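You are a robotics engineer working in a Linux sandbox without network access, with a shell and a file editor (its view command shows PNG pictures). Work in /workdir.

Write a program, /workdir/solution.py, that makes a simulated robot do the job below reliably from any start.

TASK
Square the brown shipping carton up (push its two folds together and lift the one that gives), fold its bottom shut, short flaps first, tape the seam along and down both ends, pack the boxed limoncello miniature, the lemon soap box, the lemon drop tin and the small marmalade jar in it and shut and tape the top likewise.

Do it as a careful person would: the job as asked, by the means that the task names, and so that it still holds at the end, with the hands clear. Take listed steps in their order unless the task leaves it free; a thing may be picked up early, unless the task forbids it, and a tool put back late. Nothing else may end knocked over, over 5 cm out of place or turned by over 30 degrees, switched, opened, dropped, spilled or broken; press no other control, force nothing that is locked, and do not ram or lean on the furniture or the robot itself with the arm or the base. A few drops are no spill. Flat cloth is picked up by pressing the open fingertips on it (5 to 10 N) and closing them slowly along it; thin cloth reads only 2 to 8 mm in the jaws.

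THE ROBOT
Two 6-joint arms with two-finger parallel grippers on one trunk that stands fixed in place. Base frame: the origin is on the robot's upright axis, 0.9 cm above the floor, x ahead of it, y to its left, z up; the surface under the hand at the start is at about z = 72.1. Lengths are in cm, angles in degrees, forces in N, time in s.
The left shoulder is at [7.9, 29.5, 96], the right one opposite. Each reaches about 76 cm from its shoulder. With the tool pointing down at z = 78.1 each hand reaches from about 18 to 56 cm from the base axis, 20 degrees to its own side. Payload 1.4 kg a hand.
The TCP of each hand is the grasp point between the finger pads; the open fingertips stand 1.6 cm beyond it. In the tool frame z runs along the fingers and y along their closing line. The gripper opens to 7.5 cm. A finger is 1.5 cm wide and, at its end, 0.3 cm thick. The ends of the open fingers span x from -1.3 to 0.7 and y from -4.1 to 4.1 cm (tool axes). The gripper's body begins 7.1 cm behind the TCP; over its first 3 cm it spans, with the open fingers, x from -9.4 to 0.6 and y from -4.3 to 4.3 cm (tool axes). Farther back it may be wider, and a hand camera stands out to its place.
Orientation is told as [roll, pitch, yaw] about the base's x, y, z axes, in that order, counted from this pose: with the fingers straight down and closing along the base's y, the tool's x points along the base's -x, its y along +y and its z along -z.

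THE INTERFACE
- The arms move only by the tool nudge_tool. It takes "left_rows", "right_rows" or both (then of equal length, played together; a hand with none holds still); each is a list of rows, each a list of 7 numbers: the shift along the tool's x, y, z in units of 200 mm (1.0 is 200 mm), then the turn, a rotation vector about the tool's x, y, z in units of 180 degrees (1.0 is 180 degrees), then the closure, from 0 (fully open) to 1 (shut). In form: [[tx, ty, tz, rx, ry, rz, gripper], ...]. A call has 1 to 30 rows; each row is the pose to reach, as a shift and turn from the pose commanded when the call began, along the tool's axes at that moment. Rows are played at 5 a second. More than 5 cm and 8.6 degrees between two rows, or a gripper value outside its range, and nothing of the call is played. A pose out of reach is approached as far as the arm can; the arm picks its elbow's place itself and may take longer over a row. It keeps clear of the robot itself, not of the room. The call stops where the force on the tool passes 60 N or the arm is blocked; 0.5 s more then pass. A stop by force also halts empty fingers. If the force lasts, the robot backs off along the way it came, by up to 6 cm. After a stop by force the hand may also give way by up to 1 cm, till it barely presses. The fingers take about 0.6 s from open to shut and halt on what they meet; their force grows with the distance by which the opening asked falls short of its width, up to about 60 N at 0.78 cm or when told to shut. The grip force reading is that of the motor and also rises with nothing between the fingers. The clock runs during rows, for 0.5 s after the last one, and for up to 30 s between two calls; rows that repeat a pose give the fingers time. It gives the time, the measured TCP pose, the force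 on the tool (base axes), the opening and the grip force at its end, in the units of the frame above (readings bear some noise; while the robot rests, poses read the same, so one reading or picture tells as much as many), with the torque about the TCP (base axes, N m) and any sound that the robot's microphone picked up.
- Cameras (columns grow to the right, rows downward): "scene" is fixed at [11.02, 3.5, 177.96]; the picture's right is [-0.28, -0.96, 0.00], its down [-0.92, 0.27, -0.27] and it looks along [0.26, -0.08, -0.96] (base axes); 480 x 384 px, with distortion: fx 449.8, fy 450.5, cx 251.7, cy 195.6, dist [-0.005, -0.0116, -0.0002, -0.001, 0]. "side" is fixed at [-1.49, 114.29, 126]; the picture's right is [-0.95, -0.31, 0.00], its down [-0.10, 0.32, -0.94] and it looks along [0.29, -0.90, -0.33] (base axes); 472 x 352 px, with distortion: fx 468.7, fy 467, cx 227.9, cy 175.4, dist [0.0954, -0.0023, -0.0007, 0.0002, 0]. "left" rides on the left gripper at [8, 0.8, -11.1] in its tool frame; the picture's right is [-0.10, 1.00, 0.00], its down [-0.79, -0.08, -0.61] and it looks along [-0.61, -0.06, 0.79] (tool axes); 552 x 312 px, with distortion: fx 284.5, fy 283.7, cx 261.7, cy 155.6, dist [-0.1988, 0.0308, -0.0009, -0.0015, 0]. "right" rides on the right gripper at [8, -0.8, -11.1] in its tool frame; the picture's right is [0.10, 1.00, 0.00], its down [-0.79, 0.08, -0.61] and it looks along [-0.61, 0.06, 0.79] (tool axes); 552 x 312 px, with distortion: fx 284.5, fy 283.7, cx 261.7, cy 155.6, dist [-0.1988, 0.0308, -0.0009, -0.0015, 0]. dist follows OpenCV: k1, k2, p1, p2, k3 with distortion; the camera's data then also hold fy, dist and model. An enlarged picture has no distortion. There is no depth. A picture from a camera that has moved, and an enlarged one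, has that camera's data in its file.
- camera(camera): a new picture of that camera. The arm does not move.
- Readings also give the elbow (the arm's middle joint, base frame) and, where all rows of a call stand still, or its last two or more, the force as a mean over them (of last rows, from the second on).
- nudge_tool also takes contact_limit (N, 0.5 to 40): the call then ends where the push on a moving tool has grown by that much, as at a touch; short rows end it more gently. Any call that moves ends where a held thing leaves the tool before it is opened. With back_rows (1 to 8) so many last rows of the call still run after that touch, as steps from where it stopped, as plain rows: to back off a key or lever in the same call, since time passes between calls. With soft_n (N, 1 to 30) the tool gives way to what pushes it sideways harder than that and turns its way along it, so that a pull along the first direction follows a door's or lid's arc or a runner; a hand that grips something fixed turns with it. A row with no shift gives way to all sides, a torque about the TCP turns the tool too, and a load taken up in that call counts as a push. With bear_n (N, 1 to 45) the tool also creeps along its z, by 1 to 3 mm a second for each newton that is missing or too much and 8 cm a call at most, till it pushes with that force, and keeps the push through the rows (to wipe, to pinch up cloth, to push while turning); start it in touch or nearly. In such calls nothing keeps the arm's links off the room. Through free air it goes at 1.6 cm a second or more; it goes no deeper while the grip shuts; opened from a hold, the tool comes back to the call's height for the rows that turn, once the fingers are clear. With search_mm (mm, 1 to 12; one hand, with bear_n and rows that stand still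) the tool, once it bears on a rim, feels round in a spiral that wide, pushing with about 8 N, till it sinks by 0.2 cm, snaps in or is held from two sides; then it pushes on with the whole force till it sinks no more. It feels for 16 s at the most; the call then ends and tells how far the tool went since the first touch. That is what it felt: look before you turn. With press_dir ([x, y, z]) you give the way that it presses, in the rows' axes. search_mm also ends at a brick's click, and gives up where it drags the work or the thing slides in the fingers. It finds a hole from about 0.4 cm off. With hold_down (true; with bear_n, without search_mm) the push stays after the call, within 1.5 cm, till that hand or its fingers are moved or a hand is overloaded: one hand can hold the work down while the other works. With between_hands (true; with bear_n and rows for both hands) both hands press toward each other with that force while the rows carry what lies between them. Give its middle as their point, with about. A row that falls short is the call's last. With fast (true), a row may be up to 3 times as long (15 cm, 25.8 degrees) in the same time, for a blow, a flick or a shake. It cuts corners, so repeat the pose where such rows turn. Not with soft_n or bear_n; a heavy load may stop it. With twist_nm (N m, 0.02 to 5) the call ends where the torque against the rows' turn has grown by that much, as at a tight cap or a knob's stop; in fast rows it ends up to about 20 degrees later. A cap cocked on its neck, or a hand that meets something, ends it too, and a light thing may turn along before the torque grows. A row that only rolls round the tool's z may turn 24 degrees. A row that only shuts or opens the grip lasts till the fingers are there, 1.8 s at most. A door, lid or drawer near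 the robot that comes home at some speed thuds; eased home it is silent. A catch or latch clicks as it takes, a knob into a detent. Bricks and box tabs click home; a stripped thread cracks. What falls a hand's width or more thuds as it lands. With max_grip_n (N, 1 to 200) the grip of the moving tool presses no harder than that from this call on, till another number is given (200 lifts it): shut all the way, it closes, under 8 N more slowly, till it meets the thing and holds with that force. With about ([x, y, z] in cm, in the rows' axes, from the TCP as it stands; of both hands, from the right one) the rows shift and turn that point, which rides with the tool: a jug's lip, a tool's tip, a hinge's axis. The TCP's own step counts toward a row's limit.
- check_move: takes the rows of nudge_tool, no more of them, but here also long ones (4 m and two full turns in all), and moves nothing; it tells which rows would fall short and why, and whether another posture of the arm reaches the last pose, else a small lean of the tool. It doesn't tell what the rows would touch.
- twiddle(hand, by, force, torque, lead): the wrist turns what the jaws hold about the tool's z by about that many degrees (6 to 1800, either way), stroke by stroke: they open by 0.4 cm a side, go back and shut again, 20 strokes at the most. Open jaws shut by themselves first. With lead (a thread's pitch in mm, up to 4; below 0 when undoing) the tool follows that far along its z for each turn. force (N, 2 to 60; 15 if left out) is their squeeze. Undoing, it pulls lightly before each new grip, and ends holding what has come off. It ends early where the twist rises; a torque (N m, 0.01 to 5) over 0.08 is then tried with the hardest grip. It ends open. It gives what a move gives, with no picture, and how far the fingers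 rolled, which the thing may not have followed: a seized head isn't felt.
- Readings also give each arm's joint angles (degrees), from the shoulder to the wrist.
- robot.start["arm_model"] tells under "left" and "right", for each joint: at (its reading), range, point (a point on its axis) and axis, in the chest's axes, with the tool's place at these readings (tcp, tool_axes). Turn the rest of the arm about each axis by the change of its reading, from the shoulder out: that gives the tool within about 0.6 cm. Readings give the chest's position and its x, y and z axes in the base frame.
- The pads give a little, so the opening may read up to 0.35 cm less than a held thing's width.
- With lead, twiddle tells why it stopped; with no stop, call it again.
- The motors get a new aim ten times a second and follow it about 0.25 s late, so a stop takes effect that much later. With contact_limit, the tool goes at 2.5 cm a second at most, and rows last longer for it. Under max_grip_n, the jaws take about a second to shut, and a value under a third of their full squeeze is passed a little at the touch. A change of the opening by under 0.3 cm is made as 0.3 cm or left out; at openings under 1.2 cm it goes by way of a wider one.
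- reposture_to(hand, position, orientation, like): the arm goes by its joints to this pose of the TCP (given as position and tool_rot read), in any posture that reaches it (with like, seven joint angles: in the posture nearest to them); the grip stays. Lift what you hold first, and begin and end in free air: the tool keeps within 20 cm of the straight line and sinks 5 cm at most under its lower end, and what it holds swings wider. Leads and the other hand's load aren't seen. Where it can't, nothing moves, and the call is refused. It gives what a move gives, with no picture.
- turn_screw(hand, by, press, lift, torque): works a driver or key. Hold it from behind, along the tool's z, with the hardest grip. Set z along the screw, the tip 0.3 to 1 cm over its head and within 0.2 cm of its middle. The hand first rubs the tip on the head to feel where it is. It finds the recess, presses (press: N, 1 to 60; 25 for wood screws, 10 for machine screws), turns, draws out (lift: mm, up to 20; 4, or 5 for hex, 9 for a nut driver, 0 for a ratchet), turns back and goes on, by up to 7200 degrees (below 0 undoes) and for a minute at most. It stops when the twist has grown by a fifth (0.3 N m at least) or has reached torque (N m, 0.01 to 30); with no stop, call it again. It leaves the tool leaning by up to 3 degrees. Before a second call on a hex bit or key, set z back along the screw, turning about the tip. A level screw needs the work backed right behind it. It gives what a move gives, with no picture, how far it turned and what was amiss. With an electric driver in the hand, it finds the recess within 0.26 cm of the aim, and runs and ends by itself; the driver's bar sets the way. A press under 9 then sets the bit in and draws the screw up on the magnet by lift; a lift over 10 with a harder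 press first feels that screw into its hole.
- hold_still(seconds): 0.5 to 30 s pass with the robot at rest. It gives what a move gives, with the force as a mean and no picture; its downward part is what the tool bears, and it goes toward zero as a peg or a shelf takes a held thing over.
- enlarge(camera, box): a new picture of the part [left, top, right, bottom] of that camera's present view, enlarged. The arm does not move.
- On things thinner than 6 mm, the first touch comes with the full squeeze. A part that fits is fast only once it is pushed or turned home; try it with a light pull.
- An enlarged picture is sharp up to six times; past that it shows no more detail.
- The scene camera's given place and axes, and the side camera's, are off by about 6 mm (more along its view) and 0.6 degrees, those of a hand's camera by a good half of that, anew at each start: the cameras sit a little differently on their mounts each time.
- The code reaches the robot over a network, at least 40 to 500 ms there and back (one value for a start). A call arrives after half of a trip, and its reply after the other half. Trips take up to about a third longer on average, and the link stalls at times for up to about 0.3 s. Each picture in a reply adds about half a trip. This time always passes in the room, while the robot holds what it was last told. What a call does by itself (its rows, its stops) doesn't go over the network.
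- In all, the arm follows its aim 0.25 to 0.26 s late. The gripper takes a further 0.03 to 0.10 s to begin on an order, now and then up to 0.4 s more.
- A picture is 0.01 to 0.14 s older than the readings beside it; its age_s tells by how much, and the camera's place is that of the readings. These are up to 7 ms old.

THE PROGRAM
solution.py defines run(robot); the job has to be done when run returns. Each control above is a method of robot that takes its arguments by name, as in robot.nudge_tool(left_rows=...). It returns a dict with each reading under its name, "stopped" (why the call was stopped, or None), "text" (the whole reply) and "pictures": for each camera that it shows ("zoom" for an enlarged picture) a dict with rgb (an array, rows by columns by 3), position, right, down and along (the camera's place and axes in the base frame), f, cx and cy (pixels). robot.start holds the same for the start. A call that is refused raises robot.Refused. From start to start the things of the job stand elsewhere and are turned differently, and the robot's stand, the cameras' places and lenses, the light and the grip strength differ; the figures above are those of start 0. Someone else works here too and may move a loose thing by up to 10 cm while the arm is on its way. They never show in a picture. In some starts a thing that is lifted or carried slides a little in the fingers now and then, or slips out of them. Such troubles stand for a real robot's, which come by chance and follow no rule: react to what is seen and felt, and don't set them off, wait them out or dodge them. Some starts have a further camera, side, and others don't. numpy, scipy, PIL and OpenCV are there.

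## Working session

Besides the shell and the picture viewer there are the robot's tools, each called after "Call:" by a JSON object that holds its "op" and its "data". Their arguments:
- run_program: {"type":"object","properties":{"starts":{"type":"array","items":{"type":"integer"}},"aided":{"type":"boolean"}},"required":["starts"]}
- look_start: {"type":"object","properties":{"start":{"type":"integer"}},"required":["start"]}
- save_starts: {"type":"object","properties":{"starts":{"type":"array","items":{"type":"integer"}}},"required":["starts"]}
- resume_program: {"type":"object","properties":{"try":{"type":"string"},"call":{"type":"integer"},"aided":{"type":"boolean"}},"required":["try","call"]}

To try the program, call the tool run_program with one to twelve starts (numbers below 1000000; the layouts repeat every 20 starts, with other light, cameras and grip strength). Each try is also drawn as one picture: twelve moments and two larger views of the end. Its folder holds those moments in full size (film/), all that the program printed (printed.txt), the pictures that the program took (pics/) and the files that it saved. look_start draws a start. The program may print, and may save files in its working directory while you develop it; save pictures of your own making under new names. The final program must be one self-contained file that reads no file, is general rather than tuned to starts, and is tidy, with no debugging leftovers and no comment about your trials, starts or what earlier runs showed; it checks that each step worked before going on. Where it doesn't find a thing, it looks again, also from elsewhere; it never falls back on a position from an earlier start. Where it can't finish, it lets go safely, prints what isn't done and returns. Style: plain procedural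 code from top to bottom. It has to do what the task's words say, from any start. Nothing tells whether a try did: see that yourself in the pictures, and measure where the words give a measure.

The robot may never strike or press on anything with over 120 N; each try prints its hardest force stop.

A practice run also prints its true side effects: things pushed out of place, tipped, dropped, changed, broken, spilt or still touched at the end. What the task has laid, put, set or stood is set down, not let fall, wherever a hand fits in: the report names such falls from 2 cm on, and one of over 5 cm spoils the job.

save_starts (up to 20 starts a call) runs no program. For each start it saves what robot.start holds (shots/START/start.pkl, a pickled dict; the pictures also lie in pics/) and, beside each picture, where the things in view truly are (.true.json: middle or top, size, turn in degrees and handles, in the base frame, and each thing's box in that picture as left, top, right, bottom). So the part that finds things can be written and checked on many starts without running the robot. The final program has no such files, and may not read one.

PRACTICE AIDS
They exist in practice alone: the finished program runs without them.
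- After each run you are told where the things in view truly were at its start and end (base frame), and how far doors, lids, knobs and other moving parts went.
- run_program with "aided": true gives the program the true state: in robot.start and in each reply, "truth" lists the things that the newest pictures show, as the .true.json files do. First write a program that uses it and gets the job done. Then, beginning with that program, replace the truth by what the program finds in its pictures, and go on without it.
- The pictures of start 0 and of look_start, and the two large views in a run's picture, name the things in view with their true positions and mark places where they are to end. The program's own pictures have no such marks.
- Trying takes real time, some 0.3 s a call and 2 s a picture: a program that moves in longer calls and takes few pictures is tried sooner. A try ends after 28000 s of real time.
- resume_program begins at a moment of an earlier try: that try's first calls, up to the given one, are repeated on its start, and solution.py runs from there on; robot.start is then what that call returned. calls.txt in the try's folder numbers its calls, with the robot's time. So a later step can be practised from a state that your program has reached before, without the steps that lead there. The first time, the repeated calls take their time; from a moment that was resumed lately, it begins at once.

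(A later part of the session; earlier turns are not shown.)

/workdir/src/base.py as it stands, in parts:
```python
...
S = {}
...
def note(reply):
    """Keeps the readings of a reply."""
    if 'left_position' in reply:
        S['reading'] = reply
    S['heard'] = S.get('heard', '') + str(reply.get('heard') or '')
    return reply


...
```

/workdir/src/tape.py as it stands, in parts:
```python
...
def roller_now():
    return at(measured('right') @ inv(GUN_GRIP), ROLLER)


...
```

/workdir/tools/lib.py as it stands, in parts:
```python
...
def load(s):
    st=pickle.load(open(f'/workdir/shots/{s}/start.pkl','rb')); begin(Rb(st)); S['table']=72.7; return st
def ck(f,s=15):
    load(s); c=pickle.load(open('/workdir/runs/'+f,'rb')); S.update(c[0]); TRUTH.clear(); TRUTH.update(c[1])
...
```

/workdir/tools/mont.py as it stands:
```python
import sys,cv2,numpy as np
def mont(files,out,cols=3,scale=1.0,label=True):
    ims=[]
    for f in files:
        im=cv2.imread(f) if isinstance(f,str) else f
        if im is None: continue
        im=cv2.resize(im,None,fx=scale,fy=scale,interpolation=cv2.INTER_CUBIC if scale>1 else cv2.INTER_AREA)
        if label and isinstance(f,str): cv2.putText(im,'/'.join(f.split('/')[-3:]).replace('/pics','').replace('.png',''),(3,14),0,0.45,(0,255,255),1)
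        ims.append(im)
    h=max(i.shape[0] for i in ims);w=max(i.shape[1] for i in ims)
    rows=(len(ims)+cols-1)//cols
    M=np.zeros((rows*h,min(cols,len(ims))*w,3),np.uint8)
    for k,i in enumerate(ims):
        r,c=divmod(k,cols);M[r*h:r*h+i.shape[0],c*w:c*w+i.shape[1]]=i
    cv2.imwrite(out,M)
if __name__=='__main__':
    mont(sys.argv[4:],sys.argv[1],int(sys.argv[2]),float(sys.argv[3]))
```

```bash
cd /workdir && cat exp/all.py; ls runs | tail -30; ls runs/083_start6 runs/083_start10 | head -80; cat tools/lq.py
```

```text
#use base plan see spot find survey square handle tape close pack main dev
whole_job = run
LEGS = True
def run(robot):
    import sys, contextlib
    with open('log.txt', 'w', buffering=1) as f, contextlib.redirect_stdout(f):
        try: whole_job(robot)
        except Exception as e: print('CRASH', repr(e), whence(e))
    lines = open('log.txt').read().split('\n')
    print('\n'.join(l[:150] for l in lines if l.startswith(('Trouble', 'CRASH', 'Not done', 'The carton'))))
077_start9
078_start9
079_start17
079_start4
080_start0
080_start1
080_start11
080_start12
080_start13
080_start18
080_start19
080_start2
080_start3
080_start4
080_start5
080_start7
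081_start7
082_start7
083_start10
083_start12
083_start13
083_start14
083_start15
083_start16
083_start17
083_start2
083_start6
083_start7
083_start8
083_start9
runs/083_start10:
calls.txt
ck_1.pkl
ck_2.pkl
ck_3.pkl
ck_4.pkl
ck_5.pkl
ck_6.pkl
close_0350.pkl
close_0366.pkl
close_0382.pkl
close_0520.pkl
close_0534.pkl
close_0553.pkl
close_0577.pkl
close_0596.pkl
close_0620.pkl
close_0645.pkl
close_0858.pkl
close_0919.pkl
close_0982.pkl
close_1045.pkl
close_1114.pkl
film
film.png
leg_0440.png
leg_0443.png
log.pkl
log.txt
pics
printed.txt
sight_0133.pkl
sight_0143.pkl
sight_0152.pkl
sight_0169.pkl
sight_0187.pkl
sight_0196.pkl
sight_0205.pkl
sight_0241.pkl
sight_0249.pkl
sight_0256.pkl
sight_0274.pkl
sight_0308.pkl
sight_0346.pkl
sight_0438.pkl
sight_0460.pkl
sight_0477.pkl
sight_0498.pkl
sight_0516.pkl
sight_0517.pkl
sight_0531.pkl
sight_0550.pkl
sight_0574.pkl
sight_0593.pkl
sight_0617.pkl
sight_0641.pkl
sight_0685.pkl
sight_0694.pkl
sight_0703.pkl
sight_0738.pkl
sight_0745.pkl
sight_0766.pkl
sight_0784.pkl
sight_0823.pkl
sight_0854.pkl
sight_0913.pkl
sight_0977.pkl
sight_1040.pkl
sight_1108.pkl
sight_1175.pkl
solution.py

runs/083_start6:
calls.txt
ck_1.pkl
ck_2.pkl
ck_3.pkl
ck_4.pkl
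ck_5.pkl
ck_6.pkl
"""lq.py RUN FROM TO hand: tip, joint lag"""
exec(open('/workdir/tools/lib.py').read())
d=glob.glob('/workdir/runs/%s'%sys.argv[1])[0]; a0,b0=int(sys.argv[2]),int(sys.argv[3]); h=HANDS[sys.argv[4]=='r']
f=[f for f in sorted(glob.glob(d+'/sight_*.pkl')) if int(f[-8:-4])>a0][0]
load(15); S.update(pickle.load(open(f,'rb'))[2])
for n,r,a in pickle.load(open(d+'/log.pkl','rb')):
  if a0<=n<=b0:
    note(r); q=solve_arm(h,measured(h))[0]; print(n,fm(at(measured(h),TIP)-S['table']*UP),fm(at(a[h],TIP)-S['table']*UP),'F',fm(force(h),0),'q',fm(q,0),'lag',fm(solve_arm(h,a[h])[0]-q,0),gap(h))
```

```bash
cd /workdir && ls runs/083_*/leg_*.png; python3 -c "
from PIL import Image; import glob
print(Image.open(sorted(glob.glob('runs/083_*/leg_*.png'))[0]).size)"; python3 tools/mont.py /tmp/legs.png 4 0.7 $(ls runs/083_start{6,8,15,17}/leg_*.png); grep -n "def look_at_legs" -A25 src/dev.py
```

```text
runs/083_start10/leg_0440.png
runs/083_start10/leg_0443.png
runs/083_start13/leg_0511.png
runs/083_start13/leg_0514.png
runs/083_start14/leg_0386.png
runs/083_start14/leg_0389.png
runs/083_start15/leg_0388.png
runs/083_start15/leg_0391.png
runs/083_start15/leg_0888.png
runs/083_start15/leg_0891.png
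runs/083_start16/leg_0396.png
runs/083_start16/leg_0399.png
runs/083_start17/leg_0534.png
runs/083_start17/leg_0537.png
runs/083_start17/leg_1050.png
runs/083_start17/leg_1053.png
runs/083_start2/leg_0446.png
runs/083_start2/leg_0449.png
runs/083_start6/leg_0398.png
runs/083_start6/leg_0401.png
runs/083_start6/leg_0947.png
runs/083_start6/leg_0950.png
runs/083_start8/leg_1111.png
runs/083_start8/leg_1114.png
runs/083_start8/leg_1601.png
runs/083_start8/leg_1604.png
(552, 312)
221:def look_at_legs(end):
222-    if not S.get('legs'): return
223-    for hand, s in (('left', -1), ('right', 1)):
224-        try:
225-            inspect(hand, seam_point(end, s * 11, -3), s * S['carton'][:3, 0], (15, 30)); park(hand)
226-        except Failed: pass
```

View /tmp/legs.png

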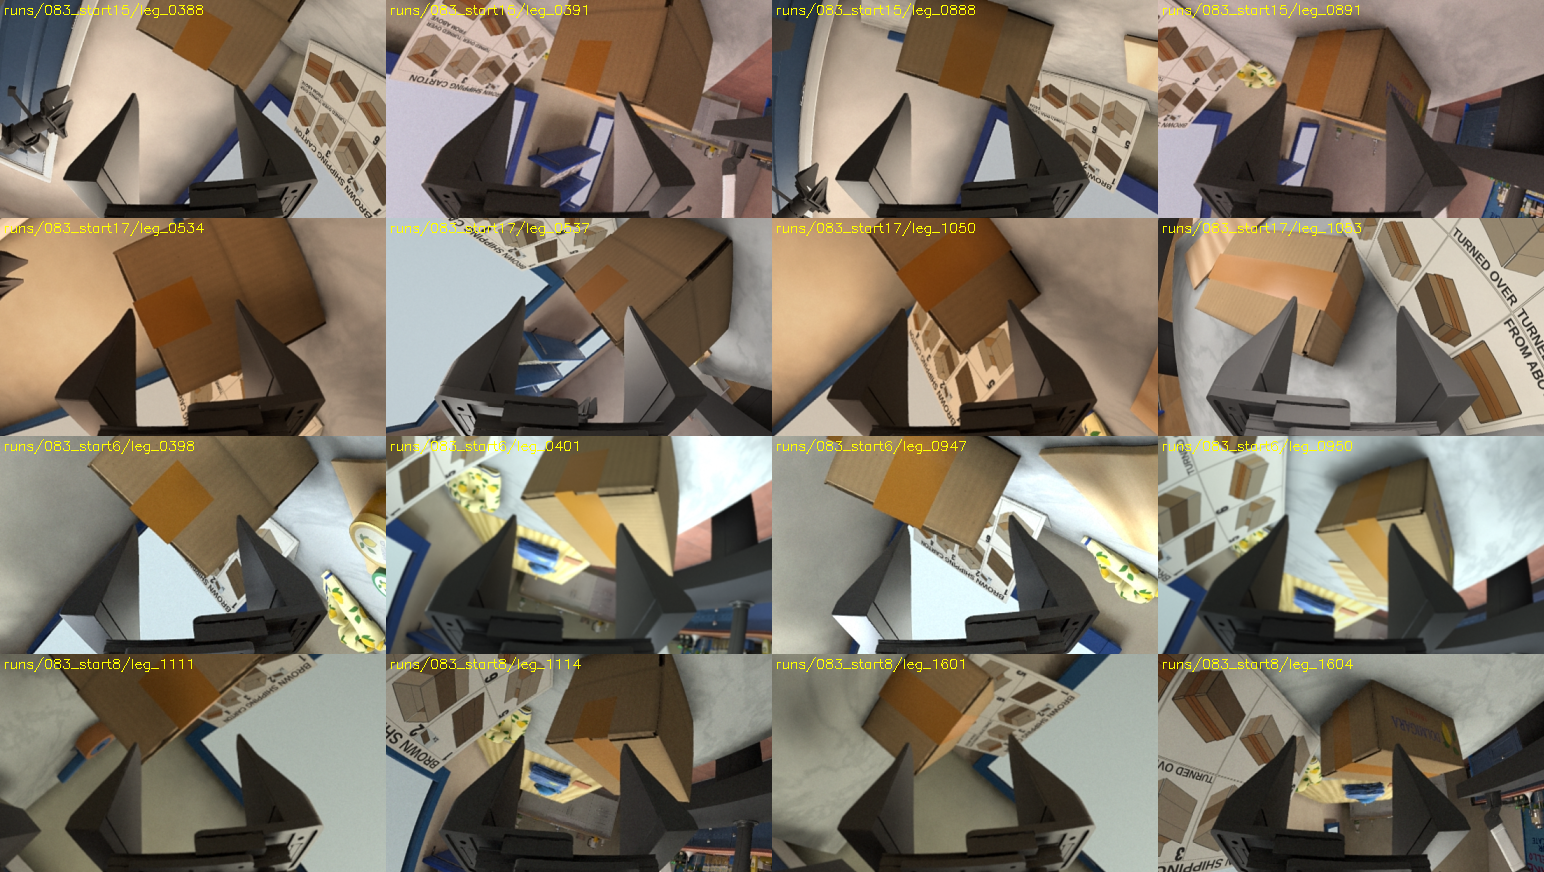

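```bash
cd /workdir && cat tools/tl.py; python3 tools/tl.py 083_start10/ck_6.pkl 866 910 | cut -c1-170
```

```text
"""tl.py run/ck.pkl FROM TO: the roller's way in the carton's frame"""
exec(open('/workdir/tools/lib.py').read())
ck(sys.argv[1]); K=S['carton']; up=np.sign(K[2,1])
if TRUTH: print('truth-seen',true_carton()[0][:3,3]-K[:3,3])
for n,r,a in pickle.load(open('/workdir/runs/%s/log.pkl'%(sys.argv[4] if len(sys.argv)>4 else sys.argv[1].split('/')[0]),'rb')):
  if int(sys.argv[2])<=n<=int(sys.argv[3]):
    note(r); G=inv(K)@measured('right')@inv(GUN_GRIP); f=lambda p:p*(-1,up,1)-(0,5.2,0)
    print(n,fm(f(at(G,ROLLER))),'p%.0f'%math.degrees(math.atan2(G[0,0],-up*G[1,0])),fm(force('right')@K[:3,:3]*(-1,up,1),0),'L',fm(f(at(inv(K)@measured('left'),TIP))),r.get('heard') or '')
truth-seen [1.36 0.47 0.01]
866 (-31.4 -1.2 4.8) p-90 (0 -5 1) L (5.6 -0.8 0.3) 
867 (-31.4 -1.2 4.8) p-90 (1 -5 -0) L (5.6 -0.9 0.3) 
868 (-15.5 -4.4 0.0) p13 (-4 -4 -3) L (5.6 -0.9 0.3) rip, snap
869 (-12.7 -6.2 -0.2) p14 (-4 -4 -2) L (5.6 -0.9 0.3) 
870 (-11.8 -6.1 -0.2) p13 (-7 -3 -1) L (5.6 -0.9 0.3) rip
871 (-11.8 -5.6 -0.1) p13 (-7 -6 -1) L (5.6 -0.9 0.3) snap, rip
872 (-11.8 -3.7 -0.1) p13 (-8 -6 -1) L (5.6 -0.9 0.3) rip
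873 (-11.8 -2.4 0.1) p13 (-6 -5 -2) L (5.6 -0.9 0.3) rip
874 (-12.1 -1.2 0.1) p13 (-6 -5 0) L (5.6 -0.9 0.3) 
875 (-6.8 0.8 -1.1) p7 (-1 -2 -0) L (5.6 -0.9 0.3) rip
876 (-6.0 0.6 -0.0) p17 (-1 5 -0) L (5.6 -0.9 0.3) rip
877 (-6.3 0.5 -0.0) p17 (2 3 1) L (5.6 -0.9 0.3) 
879 (-6.3 0.6 -0.0) p17 (2 4 0) L (8.4 6.2 0.1) 
881 (-6.3 0.6 -0.0) p17 (1 4 1) L (4.9 3.2 -6.1) 
882 (-6.4 0.6 -0.0) p17 (1 2 0) L (5.4 -1.1 -6.3) 
883 (-6.0 0.6 -0.1) p20 (-1 4 -1) L (5.4 -1.1 -6.3) 
884 (-5.3 0.6 0.1) p23 (-2 5 -2) L (5.4 -1.1 -6.3) 
885 (-3.5 0.6 0.3) p25 (0 4 -1) L (5.4 -1.1 -6.3) rip
886 (-2.1 0.6 0.2) p27 (-2 4 -1) L (5.4 -1.1 -6.3) rip
887 (-0.5 0.6 0.1) p29 (-1 3 -1) L (5.4 -1.1 -6.3) rip
888 (0.8 0.6 0.0) p31 (-1 3 -1) L (5.4 -1.1 -6.3) rip
889 (2.3 0.6 0.1) p33 (-1 4 -1) L (5.4 -1.1 -6.3) 
890 (3.7 0.6 0.0) p35 (-1 3 -1) L (5.4 -1.1 -6.3) rip
891 (5.0 0.6 -0.0) p36 (-2 3 -0) L (5.4 -1.1 -6.3) rip
892 (6.5 0.7 0.1) p38 (-0 4 -1) L (5.4 -1.1 -6.3) rip
893 (7.8 0.7 0.2) p40 (-1 2 0) L (5.4 -1.1 -6.3) rip
894 (9.0 0.7 0.2) p42 (-1 3 1) L (5.4 -1.1 -6.3) 
895 (10.3 0.7 0.1) p45 (-1 3 1) L (5.4 -1.1 -6.3) rip
897 (13.2 -2.7 0.2) p54 (-1 -2 0) L (5.4 -1.1 -6.3) 
898 (11.7 -2.5 1.2) p56 (7 -4 1) L (5.4 -1.1 -6.3) rip
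899 (11.7 -3.7 0.4) p56 (7 -3 3) L (5.4 -1.1 -6.3) 
900 (11.7 -4.7 0.1) p56 (6 -3 1) L (5.4 -1.1 -6.3) rip
901 (11.8 -5.7 0.1) p56 (6 -3 1) L (5.4 -1.1 -6.3) snap, rip
902 (12.4 -5.2 -0.8) p29 (5 -4 0) L (5.4 -1.1 -6.3) snap
903 (16.4 -6.2 0.3) p28 (-2 -4 1) L (5.4 -1.1 -6.3) 
904 (16.4 -6.3 0.3) p28 (-1 -5 2) L (5.3 4.4 -5.9) 
905 (16.4 -6.3 0.3) p28 (-1 -4 1) L (48.5 34.4 -27.7) 
906 (-31.2 -0.7 4.8) p-84 (11 -3 2) L (48.5 34.4 -27.7) 
907 (-31.3 -0.7 4.8) p-84 (4 -5 -0) L (48.5 34.4 -27.7) 
908 (-31.4 -7.9 5.0) p-76 (2 0 1) L (48.5 34.4 -27.7) 
909 (-31.3 -8.0 4.9) p-78 (6 -0 0) L (48.5 34.4 -27.7) 
910 (-31.4 -8.1 5.0) p-71 (3 0 0) L (48.5 34.4 -27.7) 
```

```bash
cd /workdir && grep -n "HEIGHT *=\|LENGTH, WIDTH" src/*.py | head; python3 tools/tl.py 083_start13/ck_6.pkl 968 984 | cut -c1-170;  python3 tools/tl.py 083_start14/ck_6.pkl 829 845 | cut -c1-170; grep -n "tape \|checkpoint" runs/083_start{6,15,17}/log.txt
```

```text
src/base.py:14:FULL_GAP, BENCH_HEIGHT = 7.5, 72.6
src/pack.py:16:    return (np.abs(at(inv(S['carton']), point)[::2]) < vec(LENGTH, WIDTH) / 2 + margin).all()
src/plan.py:3:LENGTH, WIDTH, HEIGHT, BOARD, FLAP = 22.0, 15.0, 10.1, 0.35, 7.55
truth-seen [-0.39 -0.41  0.38]
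968 (-37.2 -0.6 13.6) p91 (-2 -5 0) L (3.6 -0.8 -1.2) 
969 (-37.2 -0.6 13.6) p91 (-2 -4 -1) L (3.6 -0.8 -1.2) 
970 (-15.9 -3.7 0.0) p14 (-4 -3 -2) L (3.6 -0.9 -1.2) 
971 (-13.0 -5.4 -0.1) p14 (-2 -4 -1) L (3.6 -0.9 -1.2) 
972 (-11.5 -5.4 -0.3) p12 (-6 -4 1) L (3.6 -0.8 -1.2) rip
973 (-11.4 -5.1 -0.2) p12 (-7 -5 -1) L (3.6 -0.9 -1.2) snap, rip
974 (-11.5 -3.7 -0.0) p12 (-7 -6 -1) L (3.6 -0.8 -1.2) rip
975 (-11.5 -2.3 -0.0) p12 (-7 -5 -1) L (3.6 -0.8 -1.2) 
976 (-11.7 -1.1 0.0) p12 (-4 -5 -1) L (3.6 -0.9 -1.2) rip
977 (-11.2 0.5 -0.3) p12 (-5 -3 -1) L (3.6 -0.9 -1.2) 
978 (-7.0 1.4 -0.2) p5 (-1 -2 1) L (3.7 -1.1 -1.1) rip
979 (-6.0 1.1 -0.1) p16 (-0 5 -0) L (3.6 -1.0 -0.9) rip
980 (-6.4 1.1 -0.0) p16 (2 4 2) L (3.6 -1.0 -0.8) 
982 (-6.4 1.1 -0.0) p16 (2 3 1) L (6.5 6.1 -0.5) 
984 (-6.5 1.1 -0.0) p16 (3 5 1) L (4.6 3.4 -6.5) 
truth-seen [ 0.06 -0.12  0.38]
829 (-33.9 -1.0 30.5) p91 (-1 -5 -1) L (3.5 -0.8 -1.6) 
830 (-33.9 -1.0 30.5) p91 (-0 -5 0) L (3.5 -0.8 -1.6) 
831 (-16.0 -3.7 -0.5) p14 (-0 -5 -1) L (3.5 -0.8 -1.6) 
832 (-13.0 -5.6 -0.3) p14 (-2 -2 -1) L (3.5 -0.8 -1.6) 
833 (-11.9 -5.4 -0.5) p12 (-7 -4 0) L (3.5 -0.8 -1.6) rip
834 (-7.8 -6.4 0.8) p6 (-6 -4 0) L (3.6 -0.8 -1.8) snap, rip
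835 (-7.8 -4.3 0.3) p6 (-7 -4 -1) L (3.6 -0.8 -1.8) 
836 (-7.8 -2.8 0.2) p5 (-5 -6 1) L (3.6 -0.8 -1.8) 
837 (-8.1 -1.0 0.0) p6 (-2 -5 1) L (3.6 -0.8 -1.8) 
838 (-7.1 0.3 -0.3) p5 (-1 -5 0) L (3.6 -0.8 -1.8) 
839 (-7.9 -2.9 4.0) p16 (-8 -2 -2) L (3.6 -0.8 -1.8) 
840 (-7.9 -3.0 2.4) p18 (-3 -5 1) L (3.6 -0.8 -1.8) snap, rip
842 (-4.3 -3.7 2.2) p12 (-1 -4 1) L (6.2 6.2 -0.9) 
844 (-5.5 -3.5 2.1) p14 (-0 -3 2) L (5.3 4.3 -5.4) 
845 (-5.0 -3.5 2.0) p13 (-1 -4 1) L (6.3 -1.8 -5.4) 
runs/083_start6/log.txt:31:   tape 4 9 2 True 26
runs/083_start6/log.txt:96:   tape 1 0 0 True 26
runs/083_start6/log.txt:105:   tape 4 9 3 True 26
runs/083_start15/log.txt:29:   tape 4 9 3 True 26
runs/083_start15/log.txt:98:   tape 4 9 3 True 26
runs/083_start17/log.txt:37:   tape 4 9 3 True 26
runs/083_start17/log.txt:101:   tape 4 9 3 True 26
```

```bash
cd /workdir && cat > tools/ts.py <<'EOF'
"""ts.py RUN...: sounds of every taping, with the roller's height above the bench"""
exec(open('/workdir/tools/lib.py').read())
for run in sys.argv[1:]:
  ck(run+'/ck_3.pkl'); print('==',run); line=[]; last=-9
  for n,r,a in pickle.load(open('/workdir/runs/%s/log.pkl'%run,'rb')):
    h=r.get('heard') or ''
    if 'rip' in h or 'snap' in h:
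      note(r); z=roller_now()[2]-S['table']
      if n-last>12 and line: print(' '.join(line)); line=[]
      if not line: line=[str(n)+':']
      line.append('%.1f%s'%(z,''.join(w.strip()[0].upper() if 'snap' in w else w.strip()[0] for w in h.split(',')))); last=n
  print(' '.join(line))
EOF
python3 tools/ts.py 083_start{6,8,10,13,14,15,17}
```

```text
== 083_start6
354: 12.0r 13.8r 17.3r 18.6r 18.5r 18.5r 18.6r 18.6r 18.6r 18.7r 18.7r 18.7r 18.7r 18.7r 15.9r 13.4r 12.9S
838: 4.8rSrSr 5.1Sr 6.8r 9.2r 11.4r 11.3r 11.3r 11.3r 11.3r 11.3r 11.4r 11.4r 11.4r 11.4r 11.4r 8.6r 7.3r 6.0r 4.8Sr 5.6S
900: 4.7r 6.8r 8.1r 11.3r 11.2r 11.2r 11.2r 11.2r 11.3r 11.3r 11.3r 11.3r 11.3r 8.4rr 6.0r 4.8Sr 5.4S
== 083_start8
1067: 12.2r 13.7r 17.4rr 18.3r 18.3r 18.3r 18.3r 18.3r 18.3r 18.4r 18.4r 18.4r 18.5r 15.7r 14.7r 13.3r 12.6S
1553: 4.7r 6.5r 8.0r 11.0r 10.8r 10.8r 10.9r 10.8r 10.9r 10.9r 11.0r 10.9r 11.0r 11.1r 8.3r 5.9r 4.7Sr 5.1S
== 083_start10
395: 12.4r 13.8r 17.2r 18.8r 18.5r 18.5r 18.5r 18.5r 18.5r 18.6r 18.6r 18.6r 18.6r 18.7r 15.7r 13.3r 12.8S
868: 6.0rS 4.4r 4.9Sr 6.7r 8.1r 11.2r 11.0r 11.0r 11.0r 11.0r 11.0r 11.0r 11.1r 11.1r 11.1r 11.1r 7.9r 5.7r 4.7Sr 5.2S
929: 5.9rS 4.4r 5.0Sr 6.6r 8.1r 11.1r 10.9r 10.9r 10.9r 10.9r 10.9r 10.9r 10.9r 10.9r 11.0r 11.0r 11.3S
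992: 6.0rS 4.4r 4.9Sr 6.5r 8.0r 11.3r 11.0r 10.9r 11.0r 11.0r 11.0r 11.0r 11.0r 11.0r 11.1r 11.1r 11.5S
1055: 5.7rS 4.4r 5.0Sr 6.6r 8.0r 11.2r 10.9r 10.9r 10.9r 10.9r 11.0r 11.0r 11.0r 11.0r 11.1r 11.1r 7.7r 5.8r 4.6Sr 5.1S
1126: 4.2r 5.1Sr 6.6r 9.2r 10.9Sr 11.0r 11.0r 11.0r 10.9r 10.9r 11.0r 11.0r 11.0r 11.0r
1169: 9.8S
== 083_start13
466: 12.7r 14.1r 16.8r 18.4r 19.2r 18.9r 18.8r 18.8r 18.8r 18.8r 18.8r 18.8r 18.8r 18.7r 18.8r 16.3r 14.8r 13.3r 13.0S
972: 5.0r 5.3Sr 6.7r 9.3r 11.8r 11.5r 11.4r 11.4r 11.4r 11.4r 11.4r 11.4r 11.4r 11.4r 11.4r 8.8r 7.3r 6.0r 4.6Sr 5.5S
1030: 7.1rS 5.1r 6.8Sr 9.4r 12.0r 11.7r 11.6r 11.6r 11.5r 11.5r 11.5r 11.5r 11.5r 11.5r 11.5r 11.5r 8.9r 7.3r 5.9r 4.7Sr 5.8S
1106: 6.8rS 5.0r 5.3Sr 6.8r 9.2r 11.0r 11.8r 11.5r 11.5r 11.4r 11.5r 11.4r 11.4r 11.4r 11.4r 11.5r 8.9r 7.4r 5.7SrS
== 083_start14
332: 12.2r 13.8r 17.2r 18.7r 18.6r 18.6r 18.6r 18.6r 18.6r 18.6r 18.6r 18.7r 18.7r 18.8r 16.0r 15.1r 13.5r 12.5S
833: 5.0r 4.1Sr 7.5Sr
858: 11.5S
== 083_start15
341: 12.5r 15.1r 17.1r 18.9r 18.8r 18.8r 18.8r 18.8r 18.8r 18.8r 18.9r 18.9r 18.9r 19.0r 16.2r 16.4r 15.0r 13.5r 13.0S
836: 6.6rS 4.9r 6.7r 9.3r 11.4r 11.3r 11.3r 11.3r 11.3r 11.3r 11.4r 11.4r 11.4r 11.4r 11.5r 8.9r 7.4r 6.0r 4.6Sr 5.4S
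== 083_start17
486: 12.6r 13.9r 17.0r 18.7r 18.6r 18.6r 18.6r 18.6r 18.6r 18.6r 18.7r 18.7r 18.8r 16.2r 14.9r 13.5r 12.8S
1001: 4.9r 6.8r 8.0r 11.1r 10.9r 10.9r 11.0r 11.0r 11.0r 11.0r 11.0r 11.1r 11.1r 11.2r 8.6r 7.1r 5.9r 4.7Sr 5.2S
```

```bash
cd /workdir && sed -n 30,140p runs/083_start14/log.txt | cut -c1-200; python3 tools/lq.py 083_start14 822 836 l | cut -c1-200; ls runs/083_start14/film runs/083_start14/pics | tail -40 | tr '\n' ' '
```

```text
   tape 4 10 3 True 26
[384] tape_end: (54 -11 -17) a87  sh0.34 WIDE50 | a50  OFF 5.2 3
   seam (0.5 0.6 0.6 0.6 0.6 0.6 0.6 0.6 0.6)
CHECKPOINT 4 call 392 clock 764.7
[408] lay_carton: (54 -11 -34) a89  sh0.60 WIDE6 | a42  OFF 6.0 3
[426] carry r 1.4 2-9 to (50 -15 -19): (50 -15 -19) a88  sh0.51 WIDE16 | a88 
[461] pair (5 5 5): (50 -15 -18) a88 (-29 -24) sh0.65 | a88 lt=-29 rt=-24
[479] carry r 2.1 0-9 to (43 -28 -80): (43 -28 -80) a87  sh0.74 | a87 
[480] pack_thing: (43 -28 -80) a87  sh0.75 | a87 
   limoncello right take 1.1 put -3.0 pitch -18
   limoncello left take 1.9 put 2.0 pitch 6
   limoncello right take 1.3 put 1.5 pitch -24
   close limoncello 0.76 (-0.2 -0.1) 0
   [488] heard: crack
   grip 3.57 at l (-0.66 0.08 0.74)(0 0 1) gap 3.57 at l (-0.65 0.15 0.85)(-1 1 -0)
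[499] pack_thing: (43 -28 -80) a87  sh0.75 | a87 
   limoncello right take 1.9 put -0.1 pitch -12
   close limoncello 0.67 (0.1 0.3) 0
   grip 3.58 at r (-0.34 -0.03 0.90)(-1 -0 0)    [508] stopped in row 5 (right hand): the held thing left the tool; the commanded pose is now the measured one
[513] pack_thing: (43 -28 -80) a87  sh0.75 | a87 
   limoncello right take 1.9 put -0.1 pitch -12
   close limoncello 0.68 (0.2 0.2) 0
   grip 3.57 at r (-0.45 -0.02 0.82)(-0 0 -1) gap 3.56 at r (0.27 0.28 1.19)(-4 -0 1)
   true limoncello (46.9 -24.7 73.1) in carton (-2.7 -4.8 -4.1) tilt 3 age 0
[537] pack_thing: (43 -28 -80) a87  sh0.76 | a87 
   soap box right take 1.1 put -1.8 pitch -24
   soap box left take 1.8 put 2.0 pitch 6
   soap box right take 1.1 put 1.6 pitch -24
   close soap box 0.76 (-0.2 0.1) 0
   grip 5.21 at l (0.71 0.04 0.29)(-3 2 -0) gap 5.21 at l (-0.67 -0.04 0.54)(-0 0 -1)
[556] pack_thing: (43 -28 -80) a87  sh0.75 | a87 
   soap box right take 1.7 put 0.6 pitch 18
   close soap box 0.81 (-0.2 0.2) 0
   grip 5.21 at r (0.77 -0.12 0.76)(3 3 2) gap 5.21 at r (-0.88 -0.01 1.02)(-1 -1 2)
   true soap box (40.8 -22.9 73.4) in carton (-5.5 -4.5 1.6) tilt 0 age 0
[580] pack_thing: (43 -28 -80) a87  sh0.73 | a87 
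   jar right take 0.2 put 0.2 pitch 12
   close jar 0.84 (0.1 0.2) 3
   grip 5.59 at r (0.37 0.84 1.36)(-1 -2 -0) gap 5.59 at r (0.75 0.16 1.71)(-2 -0 3)
   true jar (42.4 -29.5 73.0) in carton (1.3 -4.9 0.8) tilt 5 age 0
[604] pack_thing: (43 -28 -80) a87  sh0.71 | a87 
   tin right take 1.9 put 1.2 pitch 6
   close tin 0.86 (0.1 0.1) 3
   grip 5.22 at r (0.14 0.68 0.55)(-1 -2 1) gap 5.24 at r (-0.63 -0.09 0.59)(-0 -1 1)
   true tin (40.8 -23.2 76.5) in carton (-5.2 -1.4 1.1) tilt 0 age 0
CHECKPOINT 5 call 627 clock 1213.3
[645] carry r 2.3 0-9 to (42 -18 -83): (42 -18 -83) a87  sh0.67 | a87 
[654] bend: (43 -18 -84) a88 (30) sh0.65 | a87 lt=27
[663] bend: (43 -18 -84) a87 (29) sh0.65 | a87 rt=28
[699] pair (5 6 7): (43 -18 -83) a87 (60 64) sh0.68 | a87 lt=59 rt=62
   [702] stopped in row 4 (right hand): the held thing left the tool; the commanded pose is now the measured one
[707] crease r 1.9/2.1: (43 -19 -82) a87  sh0.69 | a87 
[730] bend: (43 -19 -82) a88 (25) sh0.67 | a87 ft=24 lt=88 rt=86
[748] carry r 2.4 0-9 to (47 -17 -45): (47 -17 -45) a88  sh0.55 | a88 lt=88 rt=86
[784] pair (8 9): (48 -16 -42) a88 (46 25) sh0.75 | a88 bt=46 ft=24 lt=88
[817] pair (8 9): (48 -17 -41) a88 (46 46) sh0.81 | a88 bt=46 ft=46 lt=88
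CHECKPOINT 6 call 818 clock 1480.3
   close gun 0.69 (0.2 -0.3) 0
   gun grip 2.18
   hold 3.0 share 0.70 aim 14.5 real 6.6 (50 45 84 1 97 6)
   [834] heard: snap, rip
   [840] heard: snap, rip
   hold 2.7 share 0.96 aim 9.6 real 5.3 (29 60 58 29 47 12)
   [858] heard: snap
   tape 1 0 0 True 26
   [869] stopped in row 3 (right hand): the held thing left the tool; the commanded pose is now the measured one
Trouble: a thing slipped out of the fingers
   FAILED [869] play:338 < travel:498 < lay_gun:1737 < tape_end:1932
[883] take_stock: (55 -12 -62) a89  sh0.59 WIDE4 | a88 bt=-14 ft=42 rt=86
   gun move [-2.  2.  0.] room 15.5
   close gun 0.55 (-0.2 -0.2) 2
   close gun 0.69 (0.2 -0.2) 2
   gun grip 2.18
   hold 2.9 share 0.85 aim 13.4 real 6.4 (36 57 56 30 73 -21)
   hold -20.9 share 0.83 aim -1.7 real -1.8 (17 85 33 27 27 99)
   [926] left hand out of reach, approached as far as the arm can: row 3 (row 3: the arm is stretched; short by 0.9 cm and 1.0 degrees)
Trouble: a hand met something
   FAILED [927] play:336 < move:356 < hold_aside:1806 < tape_seam:1825 < tape_end:1930
   unreachable ('(59.4 -3.3 85.2)', '(16 91 17 34 27 98)', '-7')
Trouble: the left hand cannot reach where it should go
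   FAILED [928] within_reach:254 < play:318 < move:356 < release:374 < let_go:2129
   unreachable ('(59.4 -3.3 85.2)', '(16 91 17 34 27 98)', '-7')
Trouble: the left hand cannot reach where it should go
   FAILED [930] within_reach:254 < play:318 < move:356 < release:374 < let_go:2129
   unreachable ('(59.4 -3.3 85.2)', '(16 91 17 34 27 98)', '-7')
Trouble: the left hand cannot reach where it should go
   FAILED [931] within_reach:254 < play:318 < move:356 < release:374 < let_go:2129
Not done: tape the top, put the tape gun back
822 (30.0 40.8 44.6) (29.1 40.8 44.4) F (0 -1 1) q (-24 -24 85 68 90 1) lag (-1 -1 -0 2 0 -1) 0.0
823 (30.0 40.8 44.6) (29.1 40.8 44.4) F (0 -2 2) q (-24 -24 85 68 90 1) lag (-1 -1 -0 2 0 -1) 0.0
824 (30.0 40.8 44.6) (29.1 40.8 44.4) F (-0 -0 1) q (-24 -24 85 68 90 1) lag (-1 -1 -0 2 0 -1) 0.0
825 (46.5 -14.3 19.8) (45.8 -14.7 19.6) F (-2 1 -0) q (49 39 73 18 96 5) lag (1 -0 1 -0 1 1) 7.5
826 (46.7 -14.6 15.3) (45.8 -14.7 14.7) F (2 -2 2) q (49 42 79 8 96 5) lag (1 -0 1 -0 1 1) 7.5
827 (46.2 -14.0 12.4) (42.9 -11.5 6.9) F (-1 1 6) q (49 44 82 6 96 5) lag (1 2 3 5 0 1) 7.5
828 (46.5 -13.7 10.1) (39.5 -7.6 0.2) F (-2 1 14) q (49 46 83 3 97 5) lag (1 5 5 11 -1 1) 7.5
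829 (46.5 -13.2 9.6) (36.5 -4.3 -2.8) F (0 1 18) q (49 46 83 3 97 4) lag (1 7 6 16 -2 1) 7.5
830 (46.5 -13.2 9.6) (36.5 -4.3 -2.8) F (-1 1 19) q (49 46 83 3 97 4) lag (1 7 6 16 -2 1) 7.5
831 (46.5 -13.2 9.6) (36.5 -4.3 -2.8) F (-0 1 18) q (49 46 83 3 97 4) lag (1 7 6 16 -2 1) 7.5
832 (46.5 -13.2 9.6) (36.5 -4.3 -2.8) F (0 -0 19) q (49 46 83 3 97 4) lag (1 7 6 16 -2 1) 7.5
833 (46.5 -13.2 9.6) (36.5 -4.3 -2.8) F (-1 1 20) q (49 46 83 3 97 4) lag (1 7 6 16 -2 1) 7.5
834 (46.6 -13.0 9.6) (36.5 -4.3 -2.8) F (-2 2 21) q (49 46 83 3 98 4) lag (1 7 6 16 -2 1) 7.5
835 (46.6 -13.0 9.6) (36.5 -4.3 -2.8) F (-1 2 21) q (49 46 83 3 98 4) lag (1 7 6 16 -2 1) 7.5
836 (46.6 -13.0 9.6) (36.5 -4.3 -2.8) F (-2 3 21) q (49 46 83 3 98 4) lag (1 7 6 16 -2 1) 7.5
750_zoom.json 750_zoom.png 758_zoom.json 758_zoom.png 782_zoom.json 782_zoom.png 800_zoom.json 800_zoom.png 837_zoom.json 837_zoom.png 870_zoom.json 870_zoom.png 872_zoom.json 872_zoom.png 874_right.json 874_right.png 925_scene.json 925_scene.png 936_zoom.json 936_zoom.png 937_scene.json 937_scene.png 938_zoom.json 938_zoom.png 939_zoom.json 939_zoom.png 941_right.json 941_right.png 955_zoom.json 955_zoom.png 957_right.json 957_right.png 984_scene.json 984_scene.png 985_scene.json 985_scene.png 987_scene.json 987_scene.png 988_scene.json 988_scene.png 
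```

View /workdir/runs/083_start14/film.png

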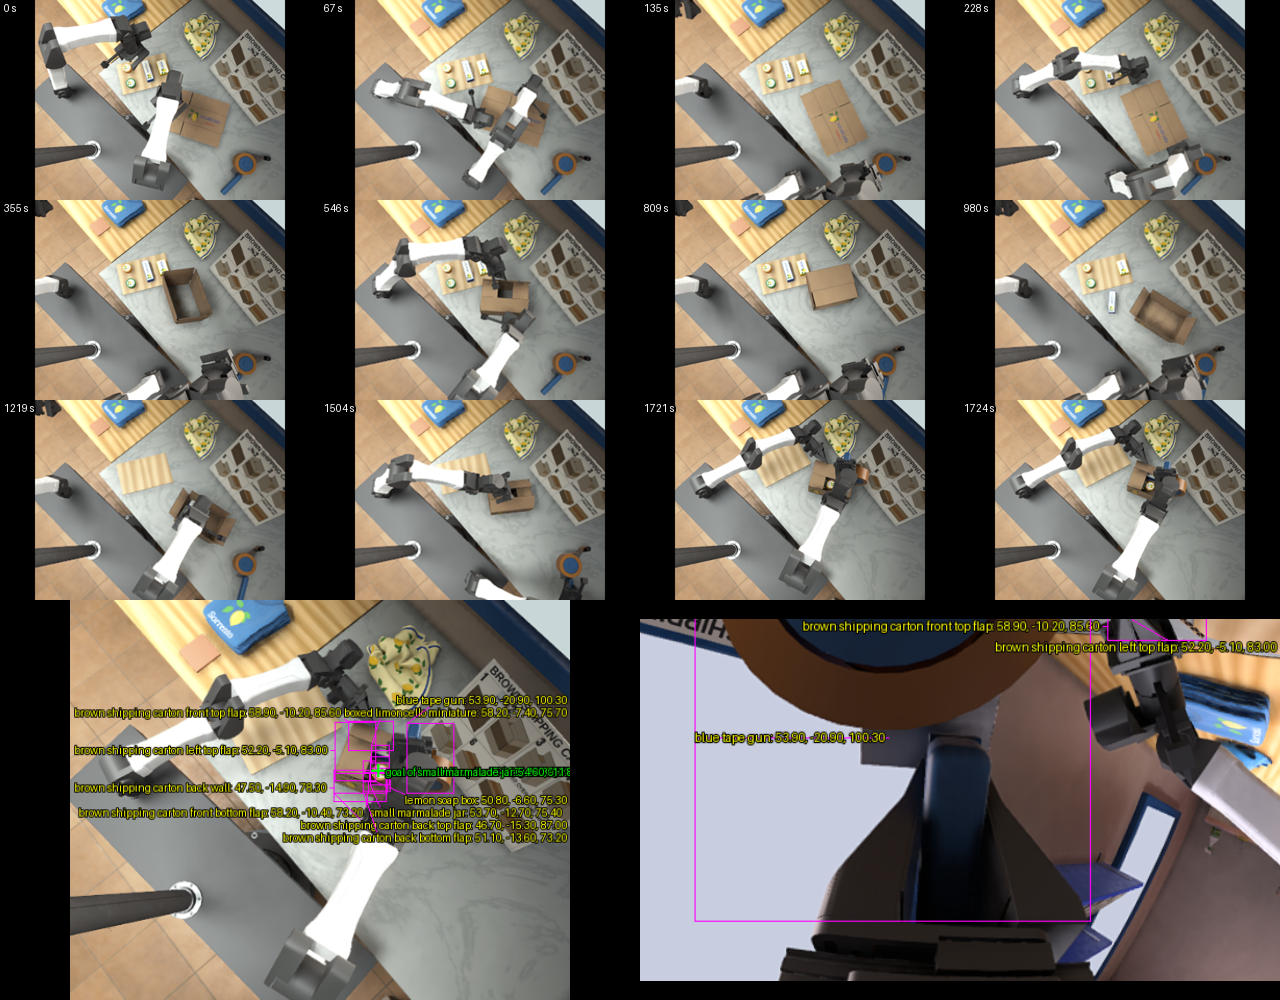

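```bash
cd /workdir && for r in runs/08[0-3]_start*; do f=$r/log.txt; [ -f $f ] || f=$r/printed.txt; echo "== $r: $(grep -v '^ ' $f | grep -v CHECK | grep -B1 'tape_end:.*(' | grep -v '^--' | sed -E 's/^\[[0-9]+\] (pair \([^)]*\)|[a-z_]+)[^:]*: (\([^)]*\)).*/\2/' | tr '\n' ' ') $(grep '  hold ' $f | sed -E 's/.*share ([0-9.]+).*/\1/' | tr '\n' ' ')"; done; python3 tools/tl.py 083_start14/ck_3.pkl 330 368 | cut -c1-170
```

```text
== runs/080_start0: (44 -14 -47) (45 -14 -45) (46 -14 -41) (47 -14 -37) (47 -16 -32) (48 -15 -27)  
== runs/080_start1:  
== runs/080_start11: (44 -15 -44) (44 -15 -44) (47 -15 -50) (47 -15 -50)  
== runs/080_start12:  
== runs/080_start13:  
== runs/080_start18:  
== runs/080_start19: (45 -18 -52) (45 -18 -52)  
== runs/080_start2: (34 -25 -59) (35 -25 -56)  
== runs/080_start3:  
== runs/080_start4: (44 -15 -55) (58 -10 -68)  
== runs/080_start5: (43 -17 -55) (43 -17 -55) (49 -15 -50) (49 -15 -50) (49 -14 -50)  
== runs/080_start7: (45 -12 -46) (45 -12 -46)  
== runs/081_start7:  1.00 1.00 1.00 
== runs/082_start7:  0.77 0.83 0.86 0.77 
== runs/083_start10: (45 -15 -46) (45 -15 -46) (49 -12 -40) (52 -14 -51) (52 -14 -50) (54 -17 -61)  0.83 0.97 0.84 1.00 0.75 0.76 0.75 0.76 0.75 0.76 0.70 0.79 
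== runs/083_start12:  
== runs/083_start13: (39 -25 -56) (39 -25 -56) (46 -27 -52) (46 -27 -52) (46 -27 -52) (46 -27 -52)  0.69 0.91 0.67 0.79 0.67 0.79 0.67 0.79 
== runs/083_start14: (43 -16 -51) (54 -11 -17)  0.84 0.98 0.70 0.96 0.85 0.83 
== runs/083_start15: (46 -16 -45) (50 -23 -66) (49 -12 -43) (49 -14 -55)  0.83 0.96 0.85 1.00 
== runs/083_start16: (42 -19 -48) (42 -19 -48)  0.70 1.00 
== runs/083_start17: (44 -15 -46) (44 -17 -56) (49 -11 -41) (49 -11 -40)  0.84 0.98 0.84 1.00 
== runs/083_start2: (39 -24 -53) (40 -26 -65) (40 -26 -65)  0.69 0.93 0.74 0.90 
== runs/083_start6: (45 -17 -41) (48 -18 -51) (49 -18 -45) (50 -20 -48) (50 -20 -48)  0.70 1.00 0.82 0.86 0.68 0.87 
== runs/083_start7:  
== runs/083_start8: (45 -16 -43) (45 -16 -42) (48 -13 -43) (48 -13 -43)  0.71 1.00 0.84 1.00 
== runs/083_start9:  
truth-seen [-0.02 -0.15  0.36]
330 (-16.0 -3.5 0.4) p14 (-1 -4 1) L (5.4 -0.9 -0.1) 
331 (-13.0 -5.5 0.3) p14 (-3 -3 2) L (5.4 -0.9 -0.1) 
332 (-11.5 -5.6 0.4) p12 (-7 -2 0) L (6.0 -1.1 -0.0) rip
333 (-11.4 -5.3 0.1) p11 (-7 -5 1) L (6.1 -1.2 -0.1) 
334 (-11.2 -4.0 -0.3) p11 (-6 -5 1) L (6.2 -1.2 -0.0) rip
335 (-11.2 -2.6 -0.4) p11 (-6 -6 0) L (6.2 -1.2 -0.0) 
336 (-11.4 -0.6 -0.0) p11 (-4 -4 -0) L (6.2 -1.2 0.0) rip
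337 (-7.9 0.9 1.1) p7 (-1 -2 -1) L (6.2 -1.2 0.0) rip
338 (-6.5 0.7 -0.2) p16 (-1 6 -0) L (6.2 -1.2 0.0) 
339 (-6.5 0.7 -0.2) p16 (-1 4 -0) L (6.2 -1.2 0.0) 
341 (-6.7 0.8 -0.1) p17 (-0 4 1) L (8.3 5.9 0.1) 
343 (-6.7 0.8 -0.1) p17 (1 3 1) L (5.0 3.0 6.4) 
344 (-6.7 0.8 -0.2) p17 (-0 3 -0) L (5.2 -1.1 6.4) 
345 (-6.3 0.8 -0.3) p20 (-2 4 2) L (5.2 -1.1 6.4) 
346 (-5.1 0.8 -0.4) p22 (-1 3 1) L (5.2 -1.1 6.4) rip
347 (-3.5 0.8 -0.2) p24 (-1 3 1) L (5.2 -1.1 6.4) rip
348 (-2.0 0.8 -0.0) p26 (-1 4 0) L (5.2 -1.1 6.4) rip
349 (-0.5 0.8 -0.0) p28 (-1 3 1) L (5.2 -1.1 6.4) rip
350 (0.8 0.8 -0.1) p30 (-1 3 -1) L (5.2 -1.1 6.4) 
351 (2.3 0.8 -0.0) p32 (-1 3 1) L (5.2 -1.1 6.4) rip
352 (3.6 0.8 -0.1) p34 (0 2 1) L (5.2 -1.1 6.4) rip
353 (4.8 0.8 -0.1) p36 (-1 2 -1) L (5.2 -1.1 6.4) rip
354 (6.0 0.9 -0.1) p39 (-1 2 -0) L (5.2 -1.1 6.4) 
355 (7.6 0.9 0.0) p41 (-1 3 -1) L (5.2 -1.1 6.4) rip
356 (8.8 0.9 0.0) p43 (-1 2 0) L (5.2 -1.1 6.4) rip
357 (10.3 1.0 0.0) p45 (-1 3 -1) L (5.2 -1.1 6.4) rip
359 (12.7 -1.9 0.2) p54 (-0 -2 0) L (5.2 -1.1 6.4) 
361 (11.2 -1.8 -0.5) p56 (7 -4 1) L (4.4 -1.0 6.8) rip
363 (11.1 -2.7 -0.3) p57 (8 -2 -1) L (4.2 -0.9 6.9) rip
365 (11.0 -4.3 -0.2) p57 (6 -2 -1) L (4.2 -1.0 7.0) rip
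367 (11.0 -5.7 -0.2) p57 (7 -3 -1) L (4.1 -1.0 7.0) 
```

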